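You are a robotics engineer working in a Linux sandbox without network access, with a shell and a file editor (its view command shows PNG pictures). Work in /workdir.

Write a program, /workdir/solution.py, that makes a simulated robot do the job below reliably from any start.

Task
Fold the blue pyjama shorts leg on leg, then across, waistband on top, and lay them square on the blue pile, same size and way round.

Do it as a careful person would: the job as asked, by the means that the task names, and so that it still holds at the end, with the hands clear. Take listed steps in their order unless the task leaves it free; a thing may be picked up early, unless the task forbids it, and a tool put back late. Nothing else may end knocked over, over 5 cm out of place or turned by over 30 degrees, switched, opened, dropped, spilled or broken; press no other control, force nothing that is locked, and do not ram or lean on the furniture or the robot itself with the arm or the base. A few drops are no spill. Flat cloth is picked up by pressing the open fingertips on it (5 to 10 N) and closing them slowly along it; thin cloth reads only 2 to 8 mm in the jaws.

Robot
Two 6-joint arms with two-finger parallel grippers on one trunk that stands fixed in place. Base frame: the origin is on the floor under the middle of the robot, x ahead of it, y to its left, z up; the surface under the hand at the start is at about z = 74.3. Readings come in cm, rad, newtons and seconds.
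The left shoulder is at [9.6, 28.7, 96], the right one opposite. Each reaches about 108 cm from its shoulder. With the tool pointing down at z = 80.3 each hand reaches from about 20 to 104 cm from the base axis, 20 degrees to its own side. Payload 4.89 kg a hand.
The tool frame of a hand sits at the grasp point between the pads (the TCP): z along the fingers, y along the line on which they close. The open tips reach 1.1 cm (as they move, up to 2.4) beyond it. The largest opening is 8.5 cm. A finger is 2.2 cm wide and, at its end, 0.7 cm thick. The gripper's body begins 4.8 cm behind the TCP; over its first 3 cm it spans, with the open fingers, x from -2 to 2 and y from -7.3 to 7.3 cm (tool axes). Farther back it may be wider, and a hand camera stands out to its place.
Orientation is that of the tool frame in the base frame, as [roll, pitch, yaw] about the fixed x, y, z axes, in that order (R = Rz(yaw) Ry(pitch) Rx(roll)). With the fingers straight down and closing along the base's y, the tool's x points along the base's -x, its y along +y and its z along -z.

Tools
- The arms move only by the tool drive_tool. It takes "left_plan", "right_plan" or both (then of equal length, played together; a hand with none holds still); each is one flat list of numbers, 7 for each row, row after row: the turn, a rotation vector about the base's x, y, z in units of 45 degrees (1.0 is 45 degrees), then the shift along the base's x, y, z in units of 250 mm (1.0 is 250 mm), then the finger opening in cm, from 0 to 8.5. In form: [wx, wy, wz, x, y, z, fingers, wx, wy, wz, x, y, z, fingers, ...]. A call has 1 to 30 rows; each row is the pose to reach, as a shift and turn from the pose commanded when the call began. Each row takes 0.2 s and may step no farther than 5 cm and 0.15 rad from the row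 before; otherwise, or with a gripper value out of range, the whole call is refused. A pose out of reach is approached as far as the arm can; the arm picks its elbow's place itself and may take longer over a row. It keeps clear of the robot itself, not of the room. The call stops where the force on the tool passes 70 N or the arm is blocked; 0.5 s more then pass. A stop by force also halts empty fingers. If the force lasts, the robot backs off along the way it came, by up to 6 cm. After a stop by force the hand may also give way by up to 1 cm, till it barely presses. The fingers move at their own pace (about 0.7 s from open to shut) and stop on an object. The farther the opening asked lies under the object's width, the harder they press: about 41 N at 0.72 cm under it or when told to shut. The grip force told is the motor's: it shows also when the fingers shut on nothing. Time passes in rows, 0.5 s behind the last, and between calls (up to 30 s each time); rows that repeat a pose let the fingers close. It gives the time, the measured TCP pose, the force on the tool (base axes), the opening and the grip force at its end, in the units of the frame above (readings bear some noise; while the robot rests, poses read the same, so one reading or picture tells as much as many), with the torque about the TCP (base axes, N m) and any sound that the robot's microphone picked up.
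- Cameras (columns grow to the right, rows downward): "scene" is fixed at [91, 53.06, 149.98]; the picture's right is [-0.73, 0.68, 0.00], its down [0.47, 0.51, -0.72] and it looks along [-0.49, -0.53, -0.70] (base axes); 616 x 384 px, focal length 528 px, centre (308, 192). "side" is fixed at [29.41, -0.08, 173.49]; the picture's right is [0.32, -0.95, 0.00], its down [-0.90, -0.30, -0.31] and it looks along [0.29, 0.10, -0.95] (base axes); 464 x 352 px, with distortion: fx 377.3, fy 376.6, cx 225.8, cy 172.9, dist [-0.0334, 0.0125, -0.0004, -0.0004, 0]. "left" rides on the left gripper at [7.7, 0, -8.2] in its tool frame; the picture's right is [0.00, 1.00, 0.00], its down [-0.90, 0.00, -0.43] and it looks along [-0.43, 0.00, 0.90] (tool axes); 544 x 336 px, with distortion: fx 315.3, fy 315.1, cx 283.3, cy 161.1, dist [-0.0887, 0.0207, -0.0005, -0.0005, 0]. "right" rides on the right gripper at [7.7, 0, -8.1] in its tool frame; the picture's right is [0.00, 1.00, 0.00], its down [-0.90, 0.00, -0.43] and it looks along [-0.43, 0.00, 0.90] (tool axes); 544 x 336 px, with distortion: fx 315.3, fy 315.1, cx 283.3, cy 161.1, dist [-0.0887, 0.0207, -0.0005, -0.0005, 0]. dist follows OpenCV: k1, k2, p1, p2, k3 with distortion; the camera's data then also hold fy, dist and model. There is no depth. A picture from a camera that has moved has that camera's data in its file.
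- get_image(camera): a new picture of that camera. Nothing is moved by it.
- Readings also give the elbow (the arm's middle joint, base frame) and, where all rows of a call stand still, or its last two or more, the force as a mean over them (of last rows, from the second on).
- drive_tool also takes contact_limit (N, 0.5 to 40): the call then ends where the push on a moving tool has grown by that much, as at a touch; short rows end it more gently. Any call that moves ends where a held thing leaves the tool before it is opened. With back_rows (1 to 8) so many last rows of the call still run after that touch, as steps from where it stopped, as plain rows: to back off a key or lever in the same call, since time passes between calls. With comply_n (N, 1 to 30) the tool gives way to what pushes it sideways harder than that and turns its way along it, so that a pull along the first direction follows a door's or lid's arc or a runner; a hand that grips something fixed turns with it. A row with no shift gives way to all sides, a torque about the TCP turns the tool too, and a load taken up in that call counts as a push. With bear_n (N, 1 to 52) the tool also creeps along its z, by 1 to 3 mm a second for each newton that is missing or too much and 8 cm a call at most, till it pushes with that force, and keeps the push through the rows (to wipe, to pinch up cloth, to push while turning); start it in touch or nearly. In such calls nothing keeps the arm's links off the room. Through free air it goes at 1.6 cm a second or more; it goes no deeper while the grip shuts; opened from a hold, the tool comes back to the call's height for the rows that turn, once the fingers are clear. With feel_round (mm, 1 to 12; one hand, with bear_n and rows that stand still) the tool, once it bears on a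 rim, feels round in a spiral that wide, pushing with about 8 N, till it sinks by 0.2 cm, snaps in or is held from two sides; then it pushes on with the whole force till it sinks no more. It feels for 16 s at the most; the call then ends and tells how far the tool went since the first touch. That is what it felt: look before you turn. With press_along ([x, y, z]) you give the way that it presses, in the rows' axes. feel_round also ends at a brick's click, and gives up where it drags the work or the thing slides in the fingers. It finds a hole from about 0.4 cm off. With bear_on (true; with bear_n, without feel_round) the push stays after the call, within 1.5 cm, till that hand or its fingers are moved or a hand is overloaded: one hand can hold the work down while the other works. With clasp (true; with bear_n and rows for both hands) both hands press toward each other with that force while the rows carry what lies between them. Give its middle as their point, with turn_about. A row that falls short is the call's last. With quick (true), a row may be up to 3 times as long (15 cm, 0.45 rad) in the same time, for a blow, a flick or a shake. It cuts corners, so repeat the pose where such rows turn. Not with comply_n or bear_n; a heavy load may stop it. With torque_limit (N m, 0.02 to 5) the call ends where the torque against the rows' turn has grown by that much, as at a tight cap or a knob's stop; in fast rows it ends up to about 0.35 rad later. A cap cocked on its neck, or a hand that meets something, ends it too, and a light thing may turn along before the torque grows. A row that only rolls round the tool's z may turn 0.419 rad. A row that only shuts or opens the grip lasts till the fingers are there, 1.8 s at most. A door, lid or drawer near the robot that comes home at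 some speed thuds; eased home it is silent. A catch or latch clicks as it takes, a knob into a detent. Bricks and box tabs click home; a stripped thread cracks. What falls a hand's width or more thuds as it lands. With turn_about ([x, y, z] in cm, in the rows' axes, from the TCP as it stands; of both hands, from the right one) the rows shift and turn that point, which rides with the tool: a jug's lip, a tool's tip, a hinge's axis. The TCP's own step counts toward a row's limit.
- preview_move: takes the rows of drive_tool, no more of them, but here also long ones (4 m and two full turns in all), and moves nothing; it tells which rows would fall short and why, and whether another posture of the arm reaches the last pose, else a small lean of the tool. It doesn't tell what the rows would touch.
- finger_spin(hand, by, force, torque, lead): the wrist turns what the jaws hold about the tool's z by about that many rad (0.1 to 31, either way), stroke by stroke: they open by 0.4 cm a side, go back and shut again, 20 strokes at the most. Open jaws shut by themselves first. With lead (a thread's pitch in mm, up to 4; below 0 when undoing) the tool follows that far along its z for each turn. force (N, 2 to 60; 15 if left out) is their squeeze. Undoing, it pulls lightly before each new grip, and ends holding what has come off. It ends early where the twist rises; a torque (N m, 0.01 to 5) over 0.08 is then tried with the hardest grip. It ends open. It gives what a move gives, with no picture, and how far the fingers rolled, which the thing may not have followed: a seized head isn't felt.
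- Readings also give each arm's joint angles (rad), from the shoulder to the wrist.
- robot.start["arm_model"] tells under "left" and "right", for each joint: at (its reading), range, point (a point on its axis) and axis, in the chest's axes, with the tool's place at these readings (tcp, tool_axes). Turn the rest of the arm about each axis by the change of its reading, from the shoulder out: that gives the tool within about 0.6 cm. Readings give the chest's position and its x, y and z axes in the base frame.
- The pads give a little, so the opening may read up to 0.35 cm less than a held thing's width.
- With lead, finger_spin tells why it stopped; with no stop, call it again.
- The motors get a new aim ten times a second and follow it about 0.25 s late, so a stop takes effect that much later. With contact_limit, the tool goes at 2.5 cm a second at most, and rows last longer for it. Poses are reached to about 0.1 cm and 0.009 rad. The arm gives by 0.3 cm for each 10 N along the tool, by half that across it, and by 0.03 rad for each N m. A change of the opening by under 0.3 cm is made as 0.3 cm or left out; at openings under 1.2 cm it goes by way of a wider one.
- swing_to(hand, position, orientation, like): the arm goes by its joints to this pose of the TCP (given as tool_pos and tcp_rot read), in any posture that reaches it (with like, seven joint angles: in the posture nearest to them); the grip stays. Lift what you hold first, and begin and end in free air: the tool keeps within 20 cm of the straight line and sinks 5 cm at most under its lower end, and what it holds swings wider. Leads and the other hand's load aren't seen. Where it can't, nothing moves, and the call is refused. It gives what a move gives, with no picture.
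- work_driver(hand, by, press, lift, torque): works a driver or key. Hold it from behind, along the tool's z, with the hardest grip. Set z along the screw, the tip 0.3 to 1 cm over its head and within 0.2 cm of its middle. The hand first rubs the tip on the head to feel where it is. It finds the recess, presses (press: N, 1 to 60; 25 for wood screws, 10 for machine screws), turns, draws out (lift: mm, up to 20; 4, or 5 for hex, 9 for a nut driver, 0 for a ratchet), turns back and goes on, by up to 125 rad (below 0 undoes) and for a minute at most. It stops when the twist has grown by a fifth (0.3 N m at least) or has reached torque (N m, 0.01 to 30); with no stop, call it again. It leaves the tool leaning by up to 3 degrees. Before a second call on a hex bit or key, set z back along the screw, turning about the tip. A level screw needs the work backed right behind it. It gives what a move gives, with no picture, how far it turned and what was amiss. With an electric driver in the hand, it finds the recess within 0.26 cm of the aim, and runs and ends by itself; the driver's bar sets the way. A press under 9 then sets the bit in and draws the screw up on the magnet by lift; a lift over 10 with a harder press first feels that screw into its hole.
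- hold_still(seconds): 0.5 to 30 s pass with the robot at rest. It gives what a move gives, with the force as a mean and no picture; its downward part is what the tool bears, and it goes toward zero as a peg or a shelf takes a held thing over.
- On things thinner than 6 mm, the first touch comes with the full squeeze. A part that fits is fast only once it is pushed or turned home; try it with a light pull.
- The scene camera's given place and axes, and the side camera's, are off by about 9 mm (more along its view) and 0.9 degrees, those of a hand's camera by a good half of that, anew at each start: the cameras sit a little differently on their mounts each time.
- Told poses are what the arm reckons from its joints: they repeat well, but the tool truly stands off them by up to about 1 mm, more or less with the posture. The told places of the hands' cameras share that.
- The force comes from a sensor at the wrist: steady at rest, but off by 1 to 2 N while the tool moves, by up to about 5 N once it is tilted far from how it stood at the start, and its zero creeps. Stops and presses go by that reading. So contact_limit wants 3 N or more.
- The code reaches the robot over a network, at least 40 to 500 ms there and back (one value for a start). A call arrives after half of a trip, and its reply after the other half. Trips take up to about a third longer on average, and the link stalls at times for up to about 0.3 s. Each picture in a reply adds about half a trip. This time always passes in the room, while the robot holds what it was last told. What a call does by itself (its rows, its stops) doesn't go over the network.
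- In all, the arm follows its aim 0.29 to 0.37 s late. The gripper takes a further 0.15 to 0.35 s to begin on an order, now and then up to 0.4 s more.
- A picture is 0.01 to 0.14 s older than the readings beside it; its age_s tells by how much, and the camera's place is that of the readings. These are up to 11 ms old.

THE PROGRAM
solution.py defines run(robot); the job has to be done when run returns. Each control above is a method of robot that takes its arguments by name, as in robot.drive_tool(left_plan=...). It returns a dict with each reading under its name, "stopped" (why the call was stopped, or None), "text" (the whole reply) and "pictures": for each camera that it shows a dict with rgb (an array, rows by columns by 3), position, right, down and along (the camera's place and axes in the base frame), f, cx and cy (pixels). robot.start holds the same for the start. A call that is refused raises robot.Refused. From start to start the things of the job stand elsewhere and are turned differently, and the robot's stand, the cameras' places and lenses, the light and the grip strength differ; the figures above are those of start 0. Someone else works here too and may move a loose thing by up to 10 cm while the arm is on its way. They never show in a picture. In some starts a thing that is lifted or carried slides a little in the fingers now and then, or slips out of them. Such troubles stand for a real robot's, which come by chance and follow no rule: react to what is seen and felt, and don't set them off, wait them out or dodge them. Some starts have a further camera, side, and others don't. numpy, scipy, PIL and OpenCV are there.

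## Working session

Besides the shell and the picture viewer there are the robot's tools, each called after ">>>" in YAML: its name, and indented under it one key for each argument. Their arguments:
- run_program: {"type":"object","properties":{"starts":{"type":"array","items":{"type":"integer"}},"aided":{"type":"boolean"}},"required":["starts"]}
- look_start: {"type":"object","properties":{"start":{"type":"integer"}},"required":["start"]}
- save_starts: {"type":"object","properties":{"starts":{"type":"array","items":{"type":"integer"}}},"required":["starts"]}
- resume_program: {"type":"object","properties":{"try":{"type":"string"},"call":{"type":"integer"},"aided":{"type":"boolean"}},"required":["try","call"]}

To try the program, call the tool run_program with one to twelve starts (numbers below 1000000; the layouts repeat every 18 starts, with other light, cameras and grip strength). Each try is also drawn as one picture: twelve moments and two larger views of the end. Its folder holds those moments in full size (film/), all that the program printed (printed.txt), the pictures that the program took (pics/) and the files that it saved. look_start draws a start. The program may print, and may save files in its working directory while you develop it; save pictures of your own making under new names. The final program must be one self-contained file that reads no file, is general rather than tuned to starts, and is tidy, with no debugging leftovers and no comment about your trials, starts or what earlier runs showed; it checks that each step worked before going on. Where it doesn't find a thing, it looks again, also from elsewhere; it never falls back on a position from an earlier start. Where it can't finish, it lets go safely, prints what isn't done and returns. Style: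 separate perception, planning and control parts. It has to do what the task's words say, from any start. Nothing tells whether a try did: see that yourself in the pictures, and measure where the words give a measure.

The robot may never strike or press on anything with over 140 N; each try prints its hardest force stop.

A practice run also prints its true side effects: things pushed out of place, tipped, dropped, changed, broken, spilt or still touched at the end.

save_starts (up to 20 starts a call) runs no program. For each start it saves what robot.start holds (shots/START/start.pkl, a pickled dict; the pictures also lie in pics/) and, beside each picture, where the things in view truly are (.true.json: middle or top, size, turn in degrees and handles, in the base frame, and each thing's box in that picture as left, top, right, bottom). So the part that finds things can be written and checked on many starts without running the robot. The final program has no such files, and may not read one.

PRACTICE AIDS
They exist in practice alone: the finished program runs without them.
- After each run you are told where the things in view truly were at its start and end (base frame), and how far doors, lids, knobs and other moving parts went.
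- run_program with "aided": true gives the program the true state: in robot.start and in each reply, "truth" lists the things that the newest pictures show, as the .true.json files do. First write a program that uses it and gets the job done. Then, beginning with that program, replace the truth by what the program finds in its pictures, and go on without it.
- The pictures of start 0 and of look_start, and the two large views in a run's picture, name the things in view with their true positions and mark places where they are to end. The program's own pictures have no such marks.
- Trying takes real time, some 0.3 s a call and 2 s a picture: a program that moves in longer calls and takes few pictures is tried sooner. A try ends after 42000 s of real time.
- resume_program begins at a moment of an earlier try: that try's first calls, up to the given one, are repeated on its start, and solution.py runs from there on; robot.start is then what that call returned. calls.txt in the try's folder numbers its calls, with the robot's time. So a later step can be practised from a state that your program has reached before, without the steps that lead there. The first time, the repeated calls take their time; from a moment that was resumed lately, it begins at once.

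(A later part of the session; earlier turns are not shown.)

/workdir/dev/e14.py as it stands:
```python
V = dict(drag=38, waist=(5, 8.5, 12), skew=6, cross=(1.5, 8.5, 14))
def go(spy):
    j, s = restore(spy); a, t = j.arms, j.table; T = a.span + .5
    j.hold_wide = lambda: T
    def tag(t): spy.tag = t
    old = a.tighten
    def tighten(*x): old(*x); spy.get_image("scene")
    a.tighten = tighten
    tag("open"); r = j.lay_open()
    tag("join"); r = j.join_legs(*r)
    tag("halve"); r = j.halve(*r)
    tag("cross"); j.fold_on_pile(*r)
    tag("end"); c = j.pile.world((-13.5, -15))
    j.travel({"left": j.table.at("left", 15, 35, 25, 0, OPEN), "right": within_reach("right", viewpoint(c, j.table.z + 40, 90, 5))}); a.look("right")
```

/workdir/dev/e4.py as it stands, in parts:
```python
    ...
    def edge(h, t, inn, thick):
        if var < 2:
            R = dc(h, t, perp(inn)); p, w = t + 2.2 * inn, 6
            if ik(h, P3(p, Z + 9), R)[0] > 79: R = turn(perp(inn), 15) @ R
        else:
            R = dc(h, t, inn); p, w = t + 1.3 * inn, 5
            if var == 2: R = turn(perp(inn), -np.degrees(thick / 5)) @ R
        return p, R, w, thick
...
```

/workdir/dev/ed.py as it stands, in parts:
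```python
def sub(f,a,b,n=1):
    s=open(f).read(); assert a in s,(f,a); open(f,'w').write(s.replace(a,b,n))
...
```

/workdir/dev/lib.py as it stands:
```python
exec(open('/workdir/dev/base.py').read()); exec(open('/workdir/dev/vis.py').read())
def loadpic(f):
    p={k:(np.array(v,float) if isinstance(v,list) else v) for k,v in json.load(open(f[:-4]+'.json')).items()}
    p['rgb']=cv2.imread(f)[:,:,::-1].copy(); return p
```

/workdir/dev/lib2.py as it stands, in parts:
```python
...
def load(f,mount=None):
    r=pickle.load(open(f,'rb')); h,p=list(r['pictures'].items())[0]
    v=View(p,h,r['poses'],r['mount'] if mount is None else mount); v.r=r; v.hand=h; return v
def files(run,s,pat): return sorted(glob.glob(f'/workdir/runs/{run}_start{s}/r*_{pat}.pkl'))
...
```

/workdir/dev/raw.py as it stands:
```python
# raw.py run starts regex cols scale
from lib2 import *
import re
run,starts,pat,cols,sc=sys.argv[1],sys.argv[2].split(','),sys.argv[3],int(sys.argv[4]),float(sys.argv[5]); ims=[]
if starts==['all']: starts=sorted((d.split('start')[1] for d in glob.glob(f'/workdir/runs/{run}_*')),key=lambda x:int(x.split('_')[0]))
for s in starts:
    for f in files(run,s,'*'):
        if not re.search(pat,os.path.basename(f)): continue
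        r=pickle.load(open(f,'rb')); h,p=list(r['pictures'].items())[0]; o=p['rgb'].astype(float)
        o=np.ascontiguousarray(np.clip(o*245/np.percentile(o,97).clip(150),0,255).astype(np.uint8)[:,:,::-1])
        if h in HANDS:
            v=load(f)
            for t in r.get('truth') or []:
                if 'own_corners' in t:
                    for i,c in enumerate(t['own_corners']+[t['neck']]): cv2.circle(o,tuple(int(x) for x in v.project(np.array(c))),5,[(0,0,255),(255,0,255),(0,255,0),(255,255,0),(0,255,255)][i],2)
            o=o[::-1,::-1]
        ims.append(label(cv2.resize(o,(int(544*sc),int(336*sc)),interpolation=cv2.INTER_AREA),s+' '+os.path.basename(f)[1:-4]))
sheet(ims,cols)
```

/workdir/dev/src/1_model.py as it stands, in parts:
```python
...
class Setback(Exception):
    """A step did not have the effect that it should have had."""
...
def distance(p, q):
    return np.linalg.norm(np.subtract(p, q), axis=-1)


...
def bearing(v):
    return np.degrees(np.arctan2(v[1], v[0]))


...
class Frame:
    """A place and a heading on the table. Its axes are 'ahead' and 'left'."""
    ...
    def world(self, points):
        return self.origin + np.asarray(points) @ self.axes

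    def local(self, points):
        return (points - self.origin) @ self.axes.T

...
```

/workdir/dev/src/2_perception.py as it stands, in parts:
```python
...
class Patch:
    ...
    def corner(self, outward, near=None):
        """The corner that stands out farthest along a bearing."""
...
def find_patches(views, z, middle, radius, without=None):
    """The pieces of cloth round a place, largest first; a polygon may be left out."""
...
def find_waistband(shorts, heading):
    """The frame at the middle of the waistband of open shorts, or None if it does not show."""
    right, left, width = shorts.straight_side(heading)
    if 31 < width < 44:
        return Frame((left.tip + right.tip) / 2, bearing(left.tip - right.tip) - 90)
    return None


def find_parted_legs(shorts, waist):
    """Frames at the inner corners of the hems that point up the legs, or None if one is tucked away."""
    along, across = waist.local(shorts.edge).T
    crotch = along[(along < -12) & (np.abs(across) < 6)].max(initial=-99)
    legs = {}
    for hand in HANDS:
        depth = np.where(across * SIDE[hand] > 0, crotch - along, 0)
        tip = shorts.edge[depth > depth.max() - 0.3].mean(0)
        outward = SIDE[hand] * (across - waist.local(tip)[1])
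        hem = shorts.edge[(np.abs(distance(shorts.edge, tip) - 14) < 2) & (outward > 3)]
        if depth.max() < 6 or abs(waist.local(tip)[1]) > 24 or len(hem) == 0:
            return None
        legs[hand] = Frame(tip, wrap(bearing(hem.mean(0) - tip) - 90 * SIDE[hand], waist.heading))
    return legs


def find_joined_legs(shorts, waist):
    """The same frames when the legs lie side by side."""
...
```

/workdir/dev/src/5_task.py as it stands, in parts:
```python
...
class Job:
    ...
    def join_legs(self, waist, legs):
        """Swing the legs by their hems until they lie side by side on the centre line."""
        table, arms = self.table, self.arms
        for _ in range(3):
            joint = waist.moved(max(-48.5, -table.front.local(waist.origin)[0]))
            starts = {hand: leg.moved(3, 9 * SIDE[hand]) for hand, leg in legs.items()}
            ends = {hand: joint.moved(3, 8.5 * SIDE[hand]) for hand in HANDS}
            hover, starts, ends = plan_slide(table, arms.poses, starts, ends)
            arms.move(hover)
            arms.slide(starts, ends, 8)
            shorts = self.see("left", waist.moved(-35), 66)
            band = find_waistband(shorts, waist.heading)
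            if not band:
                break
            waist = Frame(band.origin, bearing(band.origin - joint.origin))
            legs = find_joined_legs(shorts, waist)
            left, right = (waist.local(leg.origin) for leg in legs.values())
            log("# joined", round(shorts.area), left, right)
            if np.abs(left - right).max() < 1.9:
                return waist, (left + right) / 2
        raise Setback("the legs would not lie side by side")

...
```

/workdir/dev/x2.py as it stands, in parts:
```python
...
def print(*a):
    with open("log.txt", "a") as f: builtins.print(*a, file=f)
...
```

View /workdir/dev/m1.jpg

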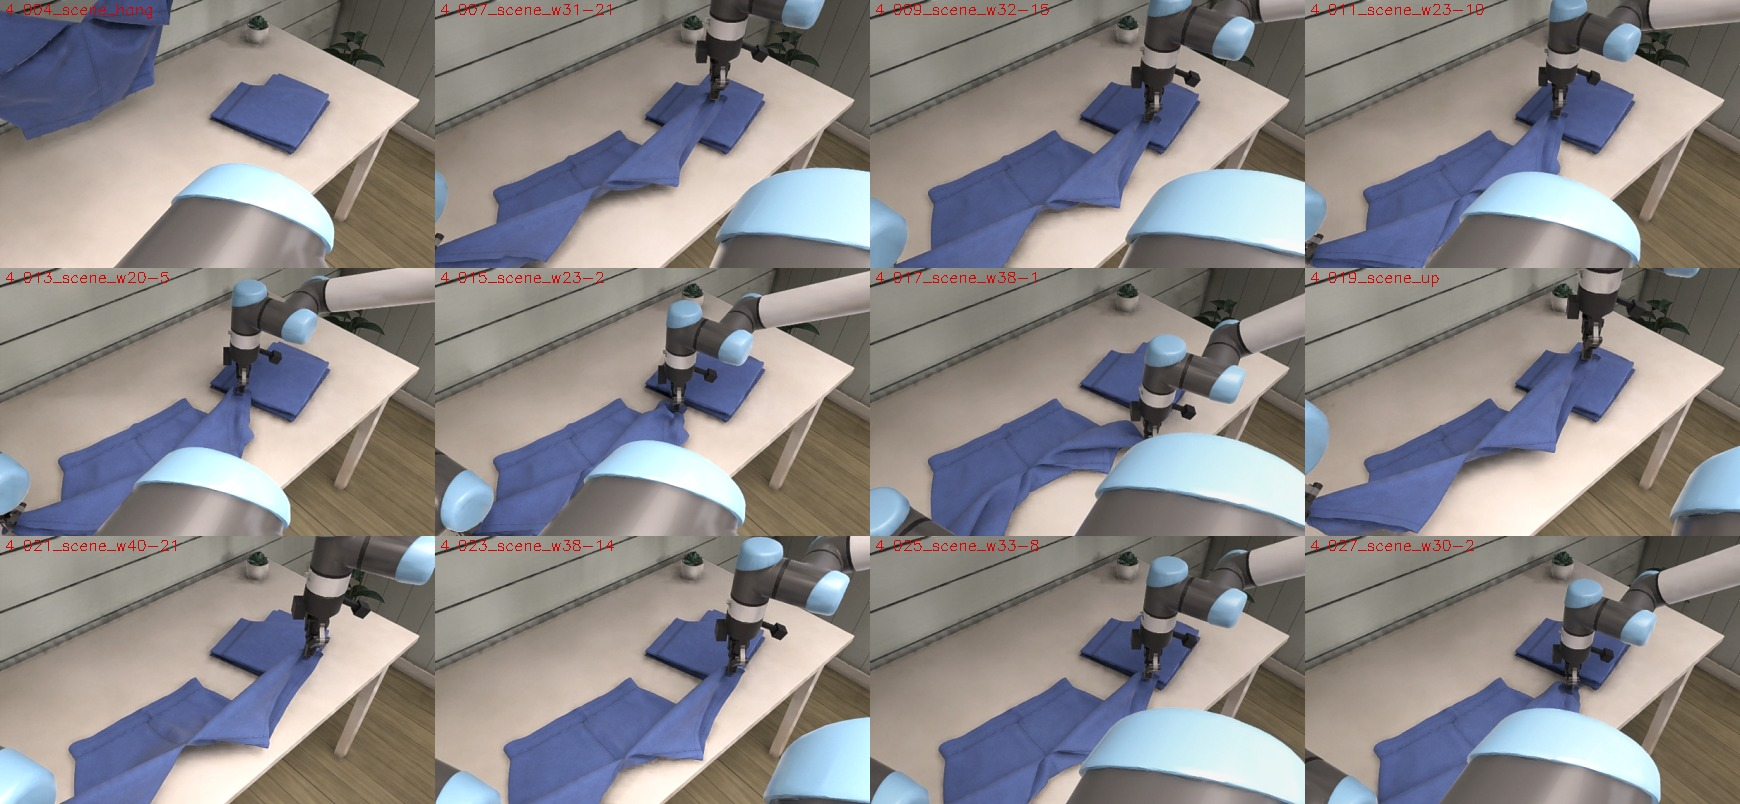

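View /workdir/dev/m.jpg

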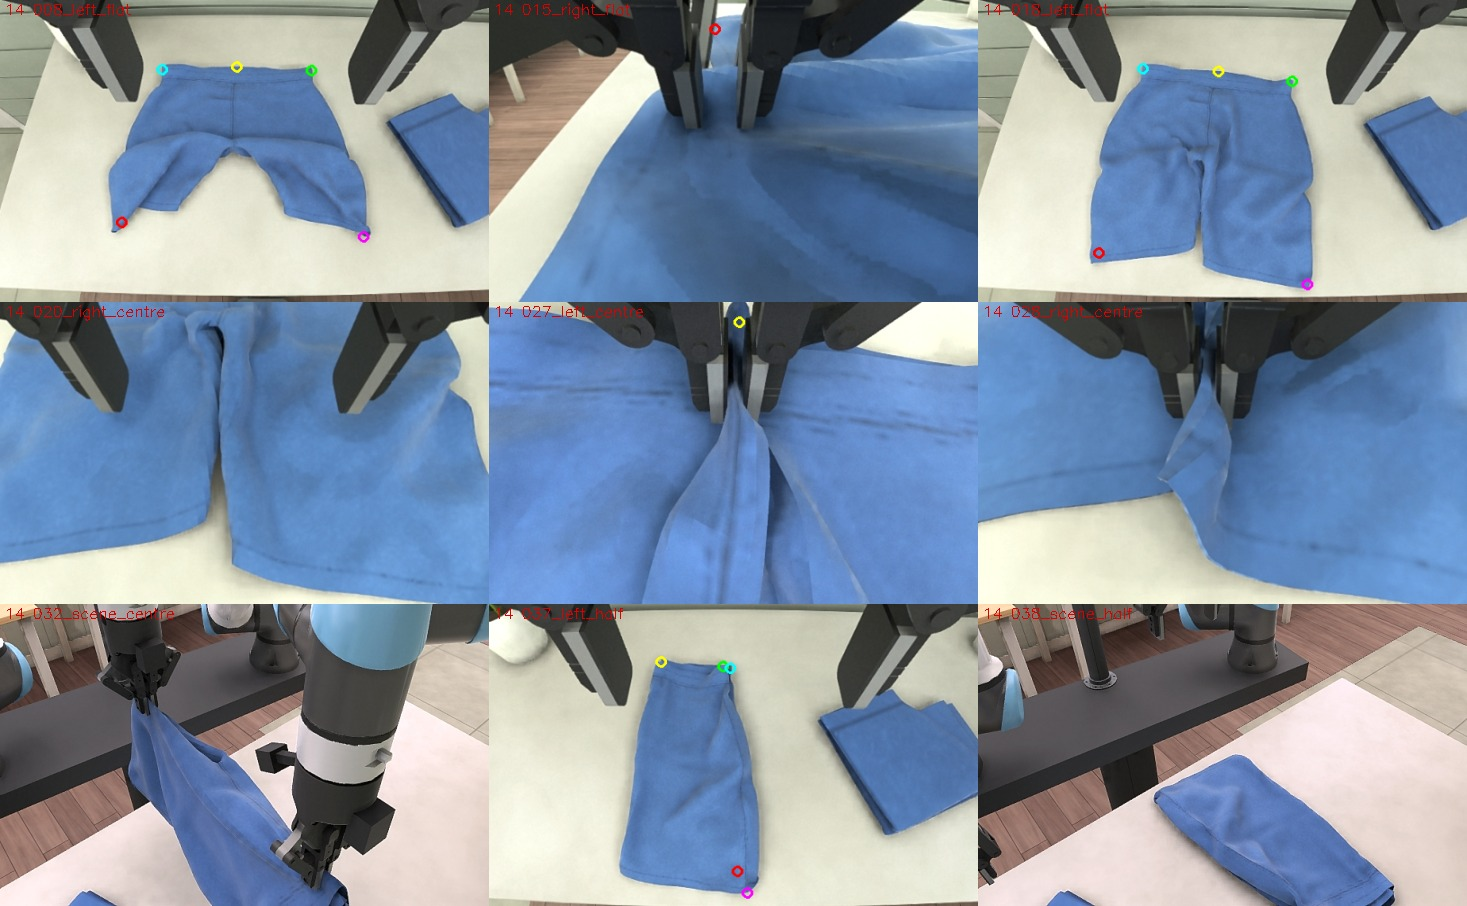

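```bash
cd /workdir; ls runs/006_start51 runs/007_*/ | head -120; cat dev/o.py dev/p.py dev/lib2.py dev/ort.py
```

```text
runs/006_start51:
calls.txt
film
film.png
log.txt
pics
printed.txt
r000_right_hang.pkl
r001_right_tip.pkl
r002_left_tip.pkl
r003_left_lay1.pkl
r004_scene_.pkl
r005_left_layAB.pkl
r006_scene_.pkl
r007_left_layWW.pkl
r008_left_pinch1.pkl
r009_right_pinch1.pkl
r010_scene_hang1.pkl
r011_left_fold1.pkl
r012_left_pinch2.pkl
r013_right_pinch2.pkl
r014_scene_hang2.pkl
r015_right_down.pkl
r016_right_end.pkl
solution.py

runs/007_start1/:
calls.txt
film
film.png
log.txt
pics
printed.txt
r000_left_o1.pkl
r001_right_o1.pkl
r002_left_o2.pkl
r003_right_o2.pkl
solution.py

runs/007_start11/:
calls.txt
film
film.png
log.txt
pics
printed.txt
r000_left_o1.pkl
r001_right_o1.pkl
r002_left_o2.pkl
r003_right_o2.pkl
solution.py

runs/007_start12/:
calls.txt
film
film.png
log.txt
pics
printed.txt
r000_left_o1.pkl
r001_right_o1.pkl
r002_left_o2.pkl
r003_right_o2.pkl
solution.py

runs/007_start13/:
calls.txt
film
film.png
log.txt
pics
printed.txt
r000_left_o1.pkl
r001_right_o1.pkl
r002_left_o2.pkl
r003_right_o2.pkl
solution.py

runs/007_start14/:
calls.txt
film
film.png
log.txt
pics
printed.txt
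r000_left_o1.pkl
r001_right_o1.pkl
r002_left_o2.pkl
r003_right_o2.pkl
solution.py

runs/007_start16/:
calls.txt
film
film.png
log.txt
pics
printed.txt
r000_left_o1.pkl
r001_right_o1.pkl
r002_left_o2.pkl
r003_right_o2.pkl
solution.py

runs/007_start17/:
calls.txt
film
film.png
log.txt
pics
printed.txt
r000_left_o1.pkl
r001_right_o1.pkl
r002_left_o2.pkl
r003_right_o2.pkl
solution.py

runs/007_start2/:
calls.txt
film
# ortho montage: o.py run tag cols x0 x1 y0 y1 res [starts]
import sys,glob; sys.path.insert(0,'/workdir/dev')
from lib import *
run,tags,cols=sys.argv[1],sys.argv[2].split(','),int(sys.argv[3]); x0,x1,y0,y1,res=map(float,sys.argv[4:9]); ims=[]
ds=sorted(glob.glob(f'/workdir/runs/{run}_*'),key=lambda d:int(d.split('start')[1].split('_')[0]))
for d in ds:
    s=d.split('start')[1]
    if sys.argv[9:] and s not in sys.argv[9:]: continue
    for tag in tags:
      for f in sorted(glob.glob(d+f'/r*_{tag}.pkl')):
        r=pickle.load(open(f,'rb')); p=list(r['pictures'].values())[0]
        o=ortho(p,75,x0,x1,y0,y1,res).astype(float); o=np.clip(o*245/np.percentile(o.reshape(-1,3),85,axis=0),0,255).astype(np.uint8)[:,:,::-1].copy()
        for t in r.get('truth',[]):
            if 'own_corners' in t:
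                for i,c in enumerate(t['own_corners']+[t['neck']]): cv2.circle(o,(int((c[1]-y0)/res),int((c[0]-x0)/res)),3,[(0,0,255),(0,0,255),(0,255,0),(0,255,0),(0,255,255)][i],1)
        o=np.ascontiguousarray(o[::-1,::-1]); cv2.putText(o,s+' '+tag,(4,14),0,0.5,(0,0,200),1); ims.append(o)
while len(ims)%cols: ims.append(ims[0]*0)
cv2.imwrite('/workdir/dev/m.jpg',np.vstack([np.hstack(ims[i:i+cols]) for i in range(0,len(ims),cols)]),[1,92])
# raw montage from pickles: p.py run tags cols scale starts
import sys,glob; sys.path.insert(0,'/workdir/dev')
from lib import *
run,tags,cols,sc=sys.argv[1],sys.argv[2].split(','),int(sys.argv[3]),float(sys.argv[4]); ims=[]
ds=sorted(glob.glob(f'/workdir/runs/{run}_*'),key=lambda d:int(d.split('start')[1].split('_')[0]))
for d in ds:
    s=d.split('start')[1]
    if sys.argv[5:] and s not in sys.argv[5:]: continue
    for f in sorted(glob.glob(d+f'/r*.pkl')):
        if tags!=['all'] and not any(f.endswith('_'+t+'.pkl') for t in tags): continue
        r=pickle.load(open(f,'rb')); p=list(r['pictures'].values())[0]; o=p['rgb'].astype(float)
        o=np.clip(o*245/np.percentile(o,97).clip(150),0,255).astype(np.uint8)[:,:,::-1]
        if 'left' in r['pictures'] or 'right' in r['pictures']: o=o[::-1,::-1]
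        o=cv2.resize(o,(int(544*sc),int(336*sc)),interpolation=cv2.INTER_AREA); cv2.putText(o,s+' '+f.split('/')[-1][1:-4],(4,14),0,0.5,(0,200,255),1); ims.append(o)
while len(ims)%cols: ims.append(ims[0]*0)
cv2.imwrite('/workdir/dev/m.jpg',np.vstack([np.hstack(ims[i:i+cols]) for i in range(0,len(ims),cols)]),[1,92])
import sys,glob,pickle,time,os; sys.path.insert(0,'/workdir/dev')
exec(''.join(open(f).read() for f in sorted(glob.glob('/workdir/dev/src/[1-5]*.py'))))
np.set_printoptions(precision=2,suppress=True,linewidth=200)
def load(f,mount=None):
    r=pickle.load(open(f,'rb')); h,p=list(r['pictures'].items())[0]
    v=View(p,h,r['poses'],r['mount'] if mount is None else mount); v.r=r; v.hand=h; return v
def files(run,s,pat): return sorted(glob.glob(f'/workdir/runs/{run}_start{s}/r*_{pat}.pkl'))
def top(v,places,z,mask=False):
    im=v.rgb*(0.5+0.5*v.clear[...,None]) if mask else v.rgb
    return np.ascontiguousarray(np.clip(v.sample(im,places,z)*255,0,255).astype(np.uint8)[::-1,::-1,::-1])
def sheet(ims,cols,f='/workdir/dev/m.jpg'):
    ims=list(ims)
    while len(ims)%cols: ims.append(ims[0]*0)
    cv2.imwrite(f,np.vstack([np.hstack(ims[i:i+cols]) for i in range(0,len(ims),cols)]),[1,92])
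def label(im,t): cv2.putText(im,str(t),(4,14),0,0.5,(0,0,220),1); return im
# ort.py run starts regex cols cell [radius] : merged top view round the shorts' true middle
from lib2 import *
import re
run,starts,pat,cols,cell=sys.argv[1],sys.argv[2].split(','),sys.argv[3].split(','),int(sys.argv[4]),float(sys.argv[5]); R=np.array(eval(sys.argv[6])) if sys.argv[6:] else np.array((24,33)); ims=[]
if starts==['all']: starts=sorted((d.split('start')[1] for d in glob.glob(f'/workdir/runs/{run}_*')),key=lambda x:int(x.split('_')[0]))
for s,p in product(starts,pat):
    vs=[load(f) for f in files(run,s,'*') if re.search(p,os.path.basename(f)) and 'scene' not in f]
    T=[t for v in vs for t in v.r.get('truth') or [] if 'own_corners' in t]
    if not T: continue
    t=T[-1]; c=np.array(t['centre']); z=min(q[2] for q in t['own_corners']+[t['neck']])+.5
    P=grid(c[:2]-R,c[:2]+R-1e-6,cell); acc=0; W=1e-9
    for v in vs:
        w=(v.sample(v.clear,P,z)>.99)/(0.1+(distance(P,v.eye[:2])/(v.eye[2]-z))**2)**8; im=v.sample(v.rgb,P,z); im=im/np.median(v.rgb[v.cloth>0],0)*(.35,.45,.7); acc=acc+w[...,None]*im; W=W+w
    o=np.ascontiguousarray(np.clip(acc/W[...,None]*255,0,255).astype(np.uint8)[::-1,::-1,::-1])
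    for i,q in enumerate(t['own_corners']+[t['neck']]): cv2.circle(o,tuple(int(x) for x in ((c[:2]+R-q[:2])/cell)[::-1]),4,[(0,0,255),(255,0,255),(0,255,0),(255,255,0),(0,255,255)][i],2)
    cv2.line(o,(5,25),(5+int(10/cell),25),(0,0,0),2); ims.append(label(o,s+' '+p))
sheet(ims,cols)
```

```bash
cd /workdir/dev; python p.py 006 layWW,fold1 4 0.8; cp m.jpg m1.jpg; python p.py 006 all 4 0.7 51; sed -n '/^def run/,$p' ../runs/006_start51/solution.py | head -90
```

```text
def run(robot):
    try: go(robot)
    except Exception as e:
        import traceback; print(traceback.format_exc()); builtins.print(repr(e))
def go(robot):
    a = Arms(robot); T = shorts(robot.start); Z = 74.3
    k = int(np.argmin(abs(np.array(SIG) - robot.start["pictures"]["scene"]["position"][0]))); style, var = k % 3, k // 3
    print("style", style, "var", var)
    V = Ry(25.6) @ DOWN; H = np.array([58, 10.0]); g = np.array(T["neck"])[:2] + [0, -[0, 1, 2][style]]
    dc = lambda h, p, d: down_closing(d, heading(h, p))
    a.move(right=(*cam_pose([H[0], H[1] - 45, Z + 32], [H[0], H[1], Z + 22], [0, 0, 1]), None), left=([g[0], g[1], Z + 16], DOWN, 4))
    pinch2(a, Z, style, 4, left=(g, DOWN, 4, 2.5))
    a.move(left=(P3(H, Z + 62), reachable("left", P3(H, Z + 62), DOWN), None), hold=2); a.report("up")
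    low = lowest(a, "left", "right"); assert Z - 2 < low[2] < Z + 35
    z = a.pos["left"][2] - (low[2] - Z) + 3
    a.move(left=(P3(H, z), None, None))
    a.move(left=([H[0], H[1] + 30, z - 24], DOWN, None), right=([H[0] + 5, H[1], Z + 28], V, 8.5), step=3.5)
    t, inn = tip(a, "right", Z, H + [0, 5], np.array([0, -1.0]))
    RA = dc("right", t, perp(inn))
    pinch2(a, Z, style, right=(t + 2.2 * inn, RA, 5, 0.4))
    a.move(left=(None, None, 8.5))
    H2 = H + [0, 14]; top = P3(H2, Z + 74)
    a.move(right=(top, reachable("right", top, RA), None), left=([H2[0] + 5, H2[1] + 25, Z + 28], V, 8.5), hold=2); a.report("up")
    assert a.last["right_opening"] > 0.05
    a.move(right=([H2[0], H2[1] - 34, Z + 44], RA, None), left=([H2[0] + 5, H2[1], Z + 28], V, 8.5), step=3.5)
    t, inn = tip(a, "left", Z, H2 - [0, 5], np.array([0, 1.0]))
    pinch2(a, Z, style, left=(t + 2.2 * inn, dc("left", t, perp(inn)), 5, 0.4))
    def carry(L, Rr, lean=None, **kw):
        G = {}
        for h, p in (("left", L), ("right", Rr)):
            R = reachable(h, p, R0[h] if lean is None else lean @ R0[h]); G[h] = (np.array(p, float) - 2.4 * R[:, 2], R, None)
        a.move(**G, **kw); check(a)
    def letgo(way, tag, eye):
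        a.move(left=(None, None, 2.5), right=(None, None, 2.5))
        a.play({h: [(a.pos[h] + P3(np.array(way) * s, z), a.rot[h], 2.5) for s, z in ((1.5, 0.2), (3, 0.6), (3.5, 4), (3, 8), (0, 11))] for h in HANDS}); check(a)
        a.move(left=(P3(eye, Z + 50), reachable("left", P3(eye, Z + 50), Ry(10) @ DOWN), 8.5), right=([55, -30, Z + 30], DOWN, 8.5))
        print("LOOK", tag); r = a.look("left", tag); a.report(tag); T = shorts(r)
        return np.array(T["own_corners"])[:, :2], np.array(T["neck"])[:2], r["pictures"]["left"]
    def held():
        a.report("lifted"); assert min(a.last[h + "_opening"] for h in HANDS) > 0.05
    def taut(x, y, z, s1):
        a.move(left=(a.pos["left"] + [0, s1, 0], None, None), right=(a.pos["right"] - [0, s1, 0], None, None), step=0.5, kw=dict(contact_limit=3)); a.report("taut")
        return (a.pos["left"] + 2.4 * a.rot["left"][:, 2] - a.pos["right"] - 2.4 * a.rot["right"][:, 2])[1] / 2
    R0 = dict(left=a.rot["left"], right=RA)
    carry([46, 48, Z + 44], [46, -6, Z + 44]); held()
    s = taut(46, 21, Z + 44, 8) - 1
    carry([82, 21 + s, Z + 2], [82, 21 - s, Z + 2])
    C, N, pic = letgo([1, 0], "lay1", [62, 21])
    i = int(np.argmax(C[:2, 1])); mid = C.mean(0)
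    def inward(pic, t):
        v, u = np.nonzero(blue(pic["rgb"])); P = onplane(pic, np.c_[u, v], Z + 0.6)[:, :2]
        return unit(P[np.linalg.norm(P - t, axis=1) < 6].mean(0) - t)
    at = {}
    for h, t in (("left", C[i]), ("right", C[1 - i])):
        inn = inward(pic, t); at[h] = (t + 2.2 * inn, dc(h, t, perp(inn)), 5, 0.4)
    pinch2(a, Z, style, **at); R0 = dict(a.rot)
    carry([46, 20 + 27.5, Z + 46], [46, 20 - 27.5, Z + 46], hold=2); held(); a.look("scene")
    carry([86, 18 + 27.5, Z + 2], [86, 18 - 27.5, Z + 2])
    C, N, pic = letgo([1, 0], "layAB", [62, 19])
    i = 2 + int(np.argmax(C[2:, 1])); e = unit(C[i] - C[5 - i]); n = -perp(e)
    pinch2(a, Z, style, left=(C[i] - 1.8 * e + 1.0 * n, dc("left", C[i], n), 5, 0.4), right=(C[5 - i] + 1.8 * e + 1.0 * n, dc("right", C[5 - i], n), 5, 0.4)); R0 = dict(a.rot)
    carry([43, 16 + 15.5, Z + 52], [43, 16 - 15.5, Z + 52]); held()
    s = taut(43, 16, Z + 52, 5) - 0.3; a.look("scene")
    carry([88, 16 + s, Z + 3], [88, 16 - s, Z + 3], step=4)
    carry([90, 16 + s, Z + 0.8], [90, 16 - s, Z + 0.8])
    C, N, pic = letgo([0.8, 0], "layWW", [62, 16])
    # fold 1
    W = C[2:].mean(0); ax = unit(W - C[:2].mean(0)); e = perp(ax)
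    assert np.linalg.norm(C[2] - C[3]) > 33
    S, U = np.meshgrid(np.arange(30, 55, 0.5), np.arange(-8, 8, 0.2), indexing="ij")
    Q = W - S[..., None] * ax + U[..., None] * e; uv = project(pic, np.dstack([Q, np.full(S.shape, Z + 0.5)])).astype(np.float32)
    M = cv2.remap(blue(pic["rgb"]), uv[..., 0], uv[..., 1], 0); gap = (M == 0).sum(1) * 0.2; print("gap", gap)
    j = max([j for j in range(len(gap)) if gap[j] < 4.5 and gap[min(j + 4, len(gap) - 1)] < 8] or [0])
    q = Q[j][M[j] == 0].mean(0) if gap[j] else Q[j, 40]
    def edge(h, t, inn, thick):
        if var < 2:
            R = dc(h, t, perp(inn)); p, w = t + 2.2 * inn, 6
            if ik(h, P3(p, Z + 9), R)[0] > 79: R = turn(perp(inn), 15) @ R
        else:
            R = dc(h, t, inn); p, w = t + 1.3 * inn, 5
            if var == 2: R = turn(perp(inn), -np.degrees(thick / 5)) @ R
        return p, R, w, thick
    force = 12 if var == 1 else 5
    pinch2(a, Z, style, force, left=edge("left", W, -ax, 0.4), right=(q, dc("right", q, e), 8, 0.4)); R0 = dict(a.rot)
    a.look("left", "pinch1"); a.look("right", "pinch1")
    tips = {h: a.pos[h] + 2.4 * a.rot[h][:, 2] for h in HANDS}; d = np.linalg.norm(tips["left"] - tips["right"])
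    carry([89, 8, Z + 30], [89 - d, 8, Z + 30], step=3.5); held(); a.look("scene", "hang1")
    carry([89, 38, Z + 1.2], [89 - d, 38, Z + 1.2], lean=Rx(-25), step=3)
    C, N, pic = letgo([0, 1], "fold1", [62, 24])
    # fold 2
```

View /workdir/dev/m1.jpg

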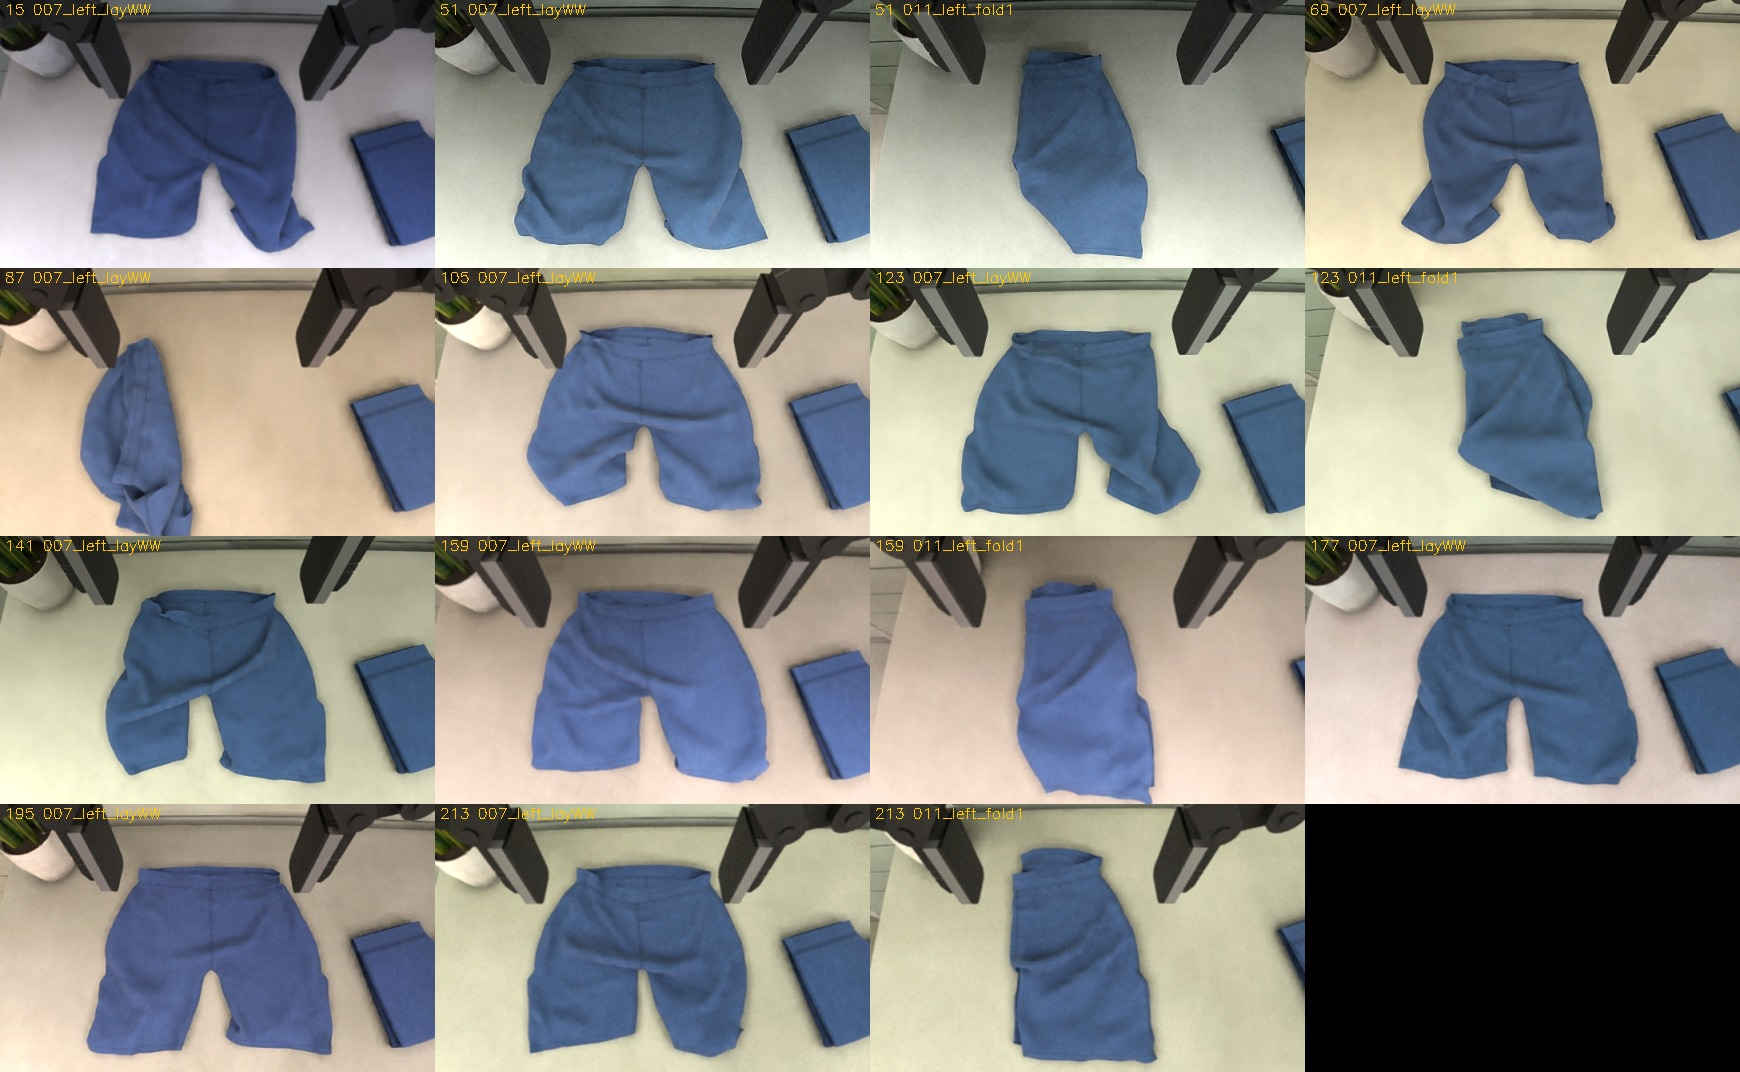

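```bash
cd /workdir/dev; ls ../runs/011_start14 | tr '\n' ' '; sed -n '/def spread/,/def fold_on_pile/p' src_011/5_task.py
```

```text
calls.txt film film.png log.txt pics printed.txt r002_left_survey.pkl r003_right_survey.pkl r005_left_survey.pkl r006_right_survey.pkl r008_left_survey.pkl r009_right_survey.pkl r016_left_survey.pkl r017_right_survey.pkl r019_left_survey.pkl r020_right_survey.pkl r023_left_survey.pkl r024_right_survey.pkl r026_left_survey.pkl r027_right_survey.pkl r029_left_survey.pkl r030_right_survey.pkl r033_left_survey.pkl r034_right_survey.pkl r047_right_lowest.pkl r049_right_lowest.pkl r059_scene_spread.pkl r065_left_spread.pkl r067_left_spread.pkl r076_scene_spread.pkl r081_right_spread.pkl r083_right_spread.pkl r085_right_pair.pkl r099_left_paired.pkl r101_left_smooth.pkl r102_right_smooth.pkl r109_left_smooth.pkl r110_right_smooth.pkl r114_scene_smooth.pkl r120_left_half.pkl r121_right_half.pkl r129_left_cross.pkl r130_right_cross.pkl r132_scene_cross.pkl r134_right_cross.pkl r138_right_end.pkl r141_right_end.pkl solution.py text.txt     def spread(self):
        """Change from corner to corner until the shorts hang by both hems and lay their waistband flat.

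        Returns the right hem's corner and the waistband's corners; the left hem stays in its hand.
        """
        table = self.table
        middle, hem = plan_spread(table)
        older = "left"
        for _ in range(6):
            span = self.lay_out(middle)
            if span > 50:
                free, corners = "right", {"right": self.put_down(hem)}
            else:
                free, corners = older, {}
                self.drop(free)
            shorts = self.see({free: middle + (10, 0)}, height=44)
            *ends, width = shorts.straight_side(table.front.heading + 180)
            ends = dict(zip(HANDS, ends))
            apex = shorts.corner(table.front.heading + 180)
            log("laid", span, width, ends, apex, corners)
            if span > 56 and 31 < width < 43:
                return corners["right"], ends
            changer = older
            if span > 50 and width > 28:
                apex = ends[older]
            elif span > 50:
                changer = "left" if table.front.local(apex.tip)[1] > middle[1] else "right"
            if changer != free:
                self.go({free: table.at(free, *hem, 14, 90, OPEN)})
                self.drop(changer)
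            self.take({**corners, changer: apex})
            older = OTHER[changer]
        raise Setback("the shorts would not spread")

    def pair_legs(self, hem, waist):
        """Fold the left leg on to the right one, corner on corner."""
        table, arms, ahead = self.table, self.arms, self.table.front.heading
        self.take({"right": waist["left"]})
        middle = table.front.local((waist["left"].tip + waist["right"].tip) / 2)
        under = {"left": hem, "right": waist["right"]}
        ends = {hand: table.front.local(corner.inset(2.6)) for hand, corner in under.items()}
        self.go({"left": table.at("left", *middle + (39, 3), 27, 70, lean=15),
                 "right": table.at("right", *middle + (2, 0), 15, V["pair"] / 2 - 22, lean=30)},
                *({hand: table.at(hand, *ends[hand] + (0, short), height, yaw, lean=15)
                   for hand, yaw in (("left", 125), ("right", V["pair"]))} for short, height in ((3, 7), (0, 1.6))),
                step=3.5)
        arms.release({hand: corner.inward + 180 for hand, corner in under.items()})
        return under

    def smooth(self, corners):
        """Lift both legs by their side seams, so that they hang smooth, and draw them on to the table."""
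        table, arms = self.table, self.arms
        inset, gap, force = V["double"]
        hover, grasps = plan_grasps(table, arms.poses, {
            hand: pose(corner.inset(inset), table.z + 0.2, corner.inward + 180 * (hand == "left"), gap=gap)
            for hand, corner in corners.items()}, flips=[0])
        arms.move(hover)
        arms.look("left"), arms.look("right")
        if arms.pinch(grasps, force=force):
            raise Setback("the paired corners were missed")
        arms.look("left"), arms.look("right")
        left, right = grasps["left"][XY], grasps["right"][XY]
        source = Frame((left + right) / 2, bearing(left - right) - 90)
        end = Frame(table.front.world((max(14, 42 - table.front.origin[0]), 26)), table.front.heading + 20)

        def hands(at, span, height):
            return {hand: within_reach(hand, pose(at.world((0, SIDE[hand] * span / 2)), table.z + height,
                                                  p[YAW] + wrap(at.heading - source.heading)))
                    for hand, p in grasps.items()}

        span = arms.span - 2
        self.go(*(hands(source.blend(end.moved(10), u), span, min(33, 70 * u)) for u in np.linspace(0.2, 1, 5)))
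        arms.tighten(47, 0.5)
        span = arms.span
        log("seam", span)
        self.go(hands(end.moved(26), span, 30), hands(end.moved(24), span, 24), hands(end.moved(2), span, 3),
                hands(end, span, 1), step=3)
        arms.release({hand: end.heading + SIDE[hand] * 135 for hand in HANDS})

    def see_halved(self):
        shorts = self.see({"left": (22, 42), "right": (28, 12)})
        frame, error = fit_outline(HALVED, shorts, [self.table.front.heading - 90])
        log("halved", shorts.area, shorts.whole, frame, error)
        return shorts, frame, error

    def fold_on_pile(self, shorts, frame, line=26.5, end=24.0):
```

```bash
cd /workdir/dev; python raw.py 011 all 'paired' 4 0.8; cp m.jpg m1.jpg; python ort.py 011 all 'half' 4 0.16
```

```text
(no output)
```

View /workdir/dev/m1.jpg

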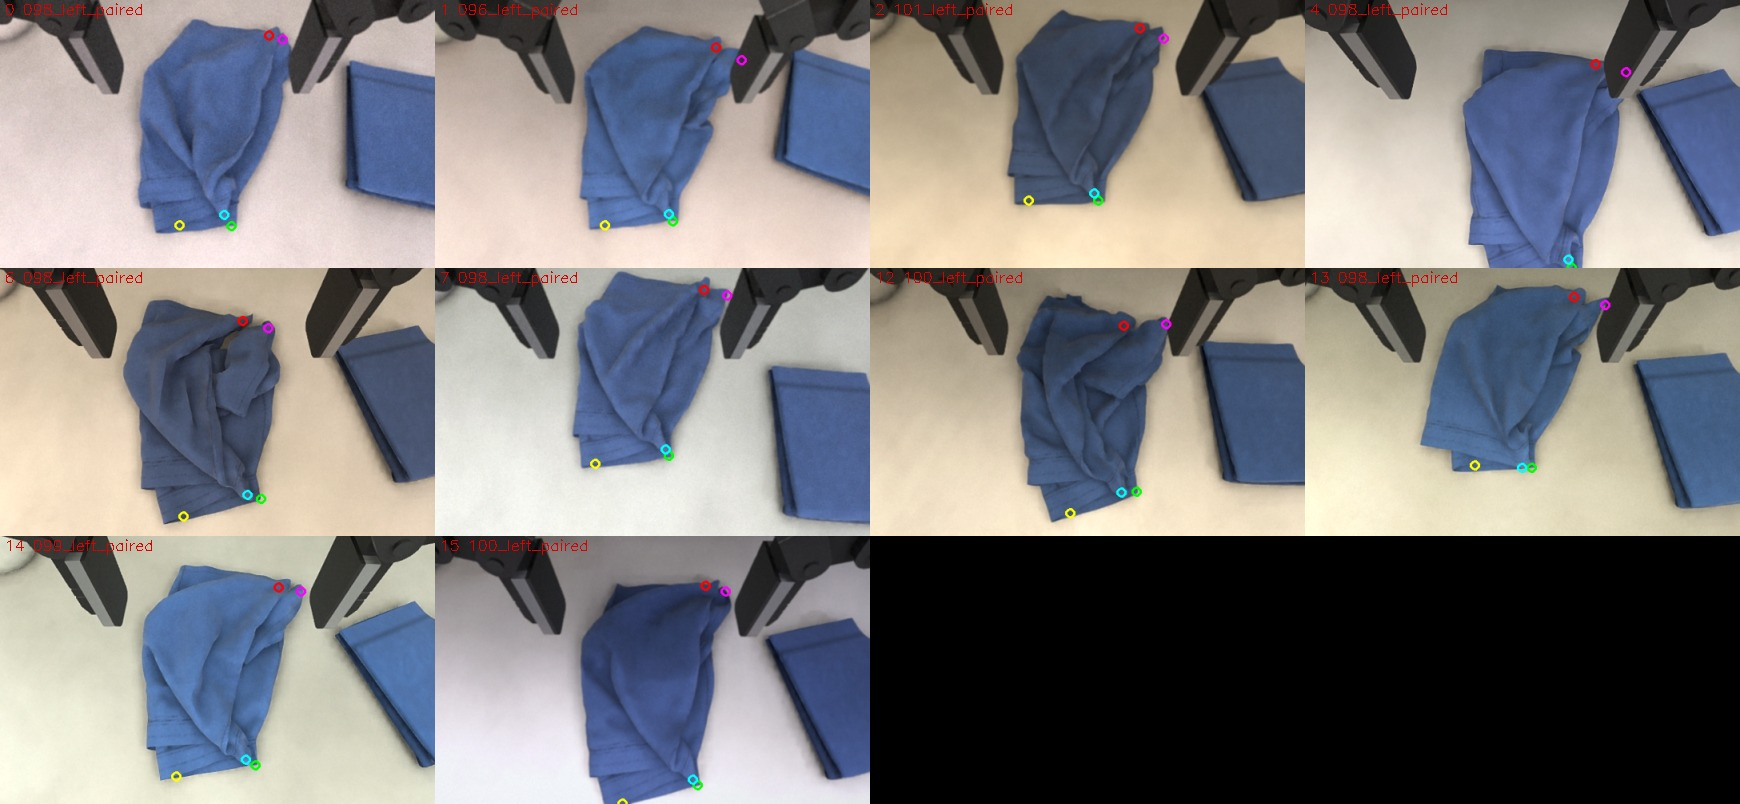

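View /workdir/dev/m.jpg

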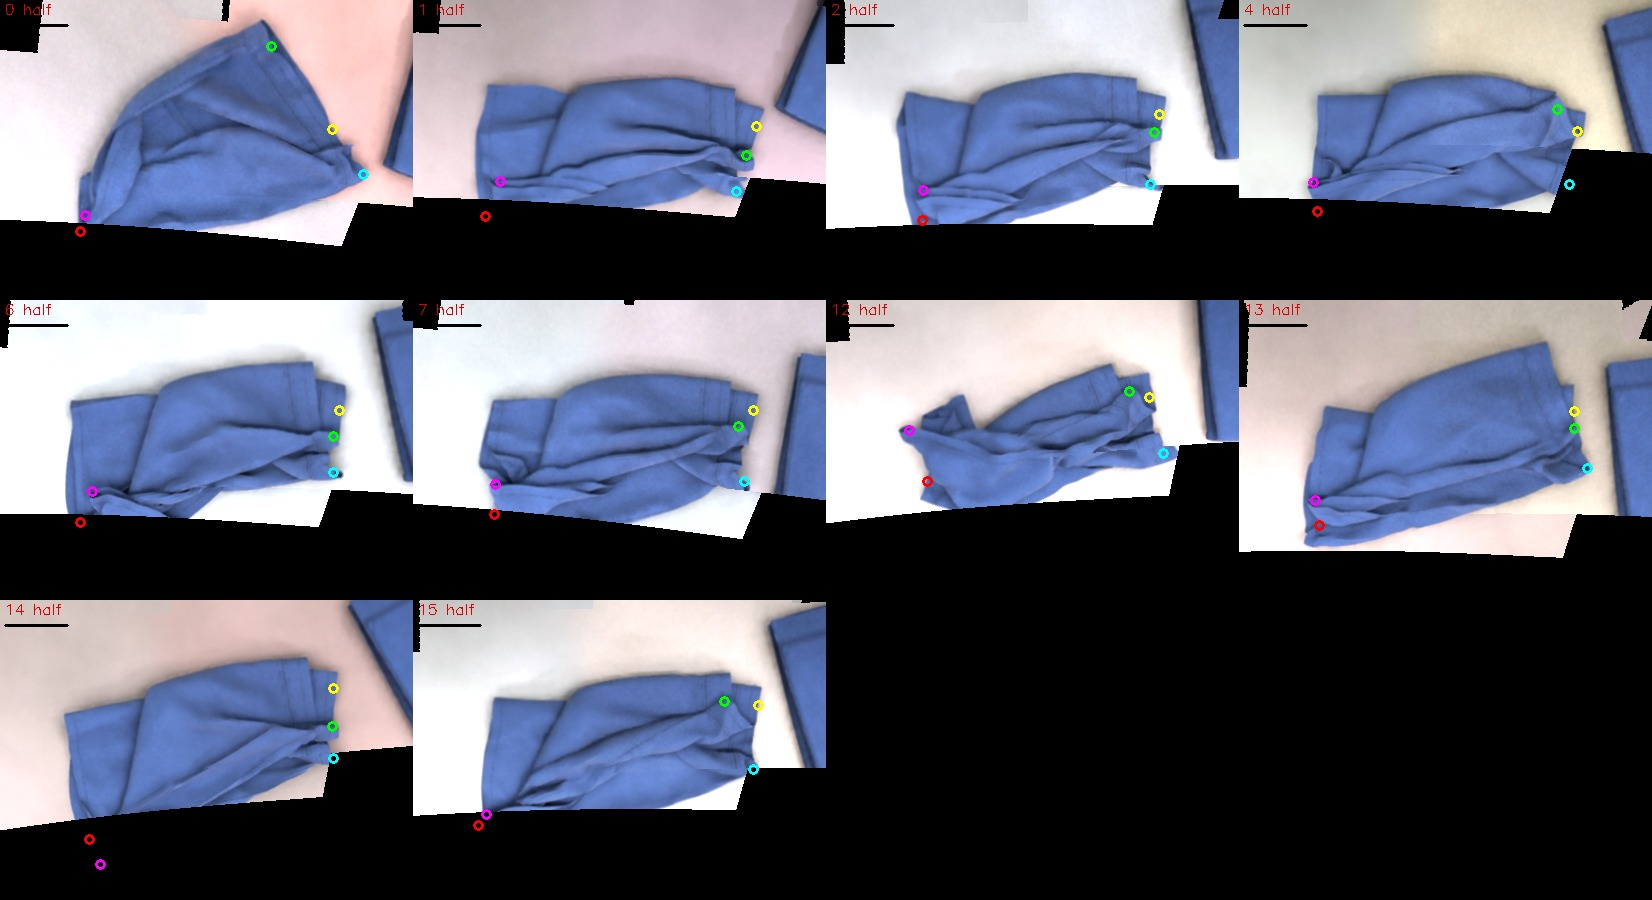

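```bash
cd /workdir/dev; cat ed.py
python - <<'E'
from ed import *
sub(P,'''def find_parted_legs(''','''def find_waist_middle(shorts, waist):
    """The point of the waistband halfway between its corners, after it has shifted or bent a little."""
    left, right = (shorts.corner(waist.heading + 45 * side, waist.world((-3, 18 * side))).tip for side in (1, -1))
    rim = shorts.edge[waist.local(shorts.edge)[:, 0] > -14]
    middle = rim[np.abs(distance(rim, left) - distance(rim, right)).argmin()]
    if not 14 < distance(middle, left) < 23:
        raise Setback("the waistband is rumpled")
    return middle


def find_parted_legs(''')
sub(T,'''            band = find_waistband(shorts, waist.heading)
            if not band:
                break
            waist = Frame(band.origin, bearing(band.origin - joint.origin))
''','''            middle = find_waist_middle(shorts, waist)
            waist = Frame(middle, bearing(middle - joint.origin))
''')
E
cat > x.py <<'E'
from lib2 import *
v=load(files('027',4,'left_join')[0]); sh=find_patches([v],74.2,(68,19),(35,35))[0]
w=Frame(np.array([92.7,17.3]),-4); m=find_waist_middle(sh,w); print(m); w=Frame(m,bearing(m-(55,21))); print({h:w.local(f.origin) for h,f in find_joined_legs(sh,w).items()})
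E
python x.py; python mkr.py 025 e14.py
```

```text
def sub(f,a,b,n=1):
    s=open(f).read(); assert a in s,(f,a); open(f,'w').write(s.replace(a,b,n))
def cut(f,a,b,new=''):
    s=open(f).read(); i=s.index(a); j=s.index(b,i) if b else len(s); open(f,'w').write(s[:i]+new+s[j:])
M,P,L,C,T=['/workdir/dev/src/'+x for x in ('1_model.py','2_perception.py','3_planning.py','4_control.py','5_task.py')]
[87.4 15. ]
{'left': array([-31.84,  -0.  ]), 'right': array([-33.39,   0.  ])}
```

>>> resume_program:
  try: "025_start4"
  call: 76
  aided: true

```text
start 4: the program ran to its end; ended at 239 s after 57 calls; force stops 0; side effects: none; picture: runs/028_start4/film.png
truly, at the start (base frame, cm): blue pyjama shorts middle [72.8, 13.1, 76.6], its own corners (two of the hem, then the upper outer ends) [[75.2, 20.8, 74.1], [76.9, 3.3, 74.1], [72.3, 14.1, 76.1], [75.2, 15.3, 76.8]], the middle of its top edge [76.5, 20.5, 76.4], 21% lying open; folded pyjama shorts middle [81.9, -30.1, 76.4], turned -74.0 degrees
truly, at the end (base frame, cm): blue pyjama shorts middle [79.8, -28.5, 78.2], its own corners (two of the hem, then the upper outer ends) [[90.8, -39.4, 77.2], [90.6, -42.0, 77.4], [95.3, -30.1, 77.3], [95.1, -25.6, 74.5]], the middle of its top edge [91.3, -13.3, 77.7], 31% lying open; folded pyjama shorts middle [78.5, -31.0, 76.4], turned -73.0 degrees; folded pyjama shorts middle [76.3, -30.5, 74.8], turned -76.0 degrees
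```

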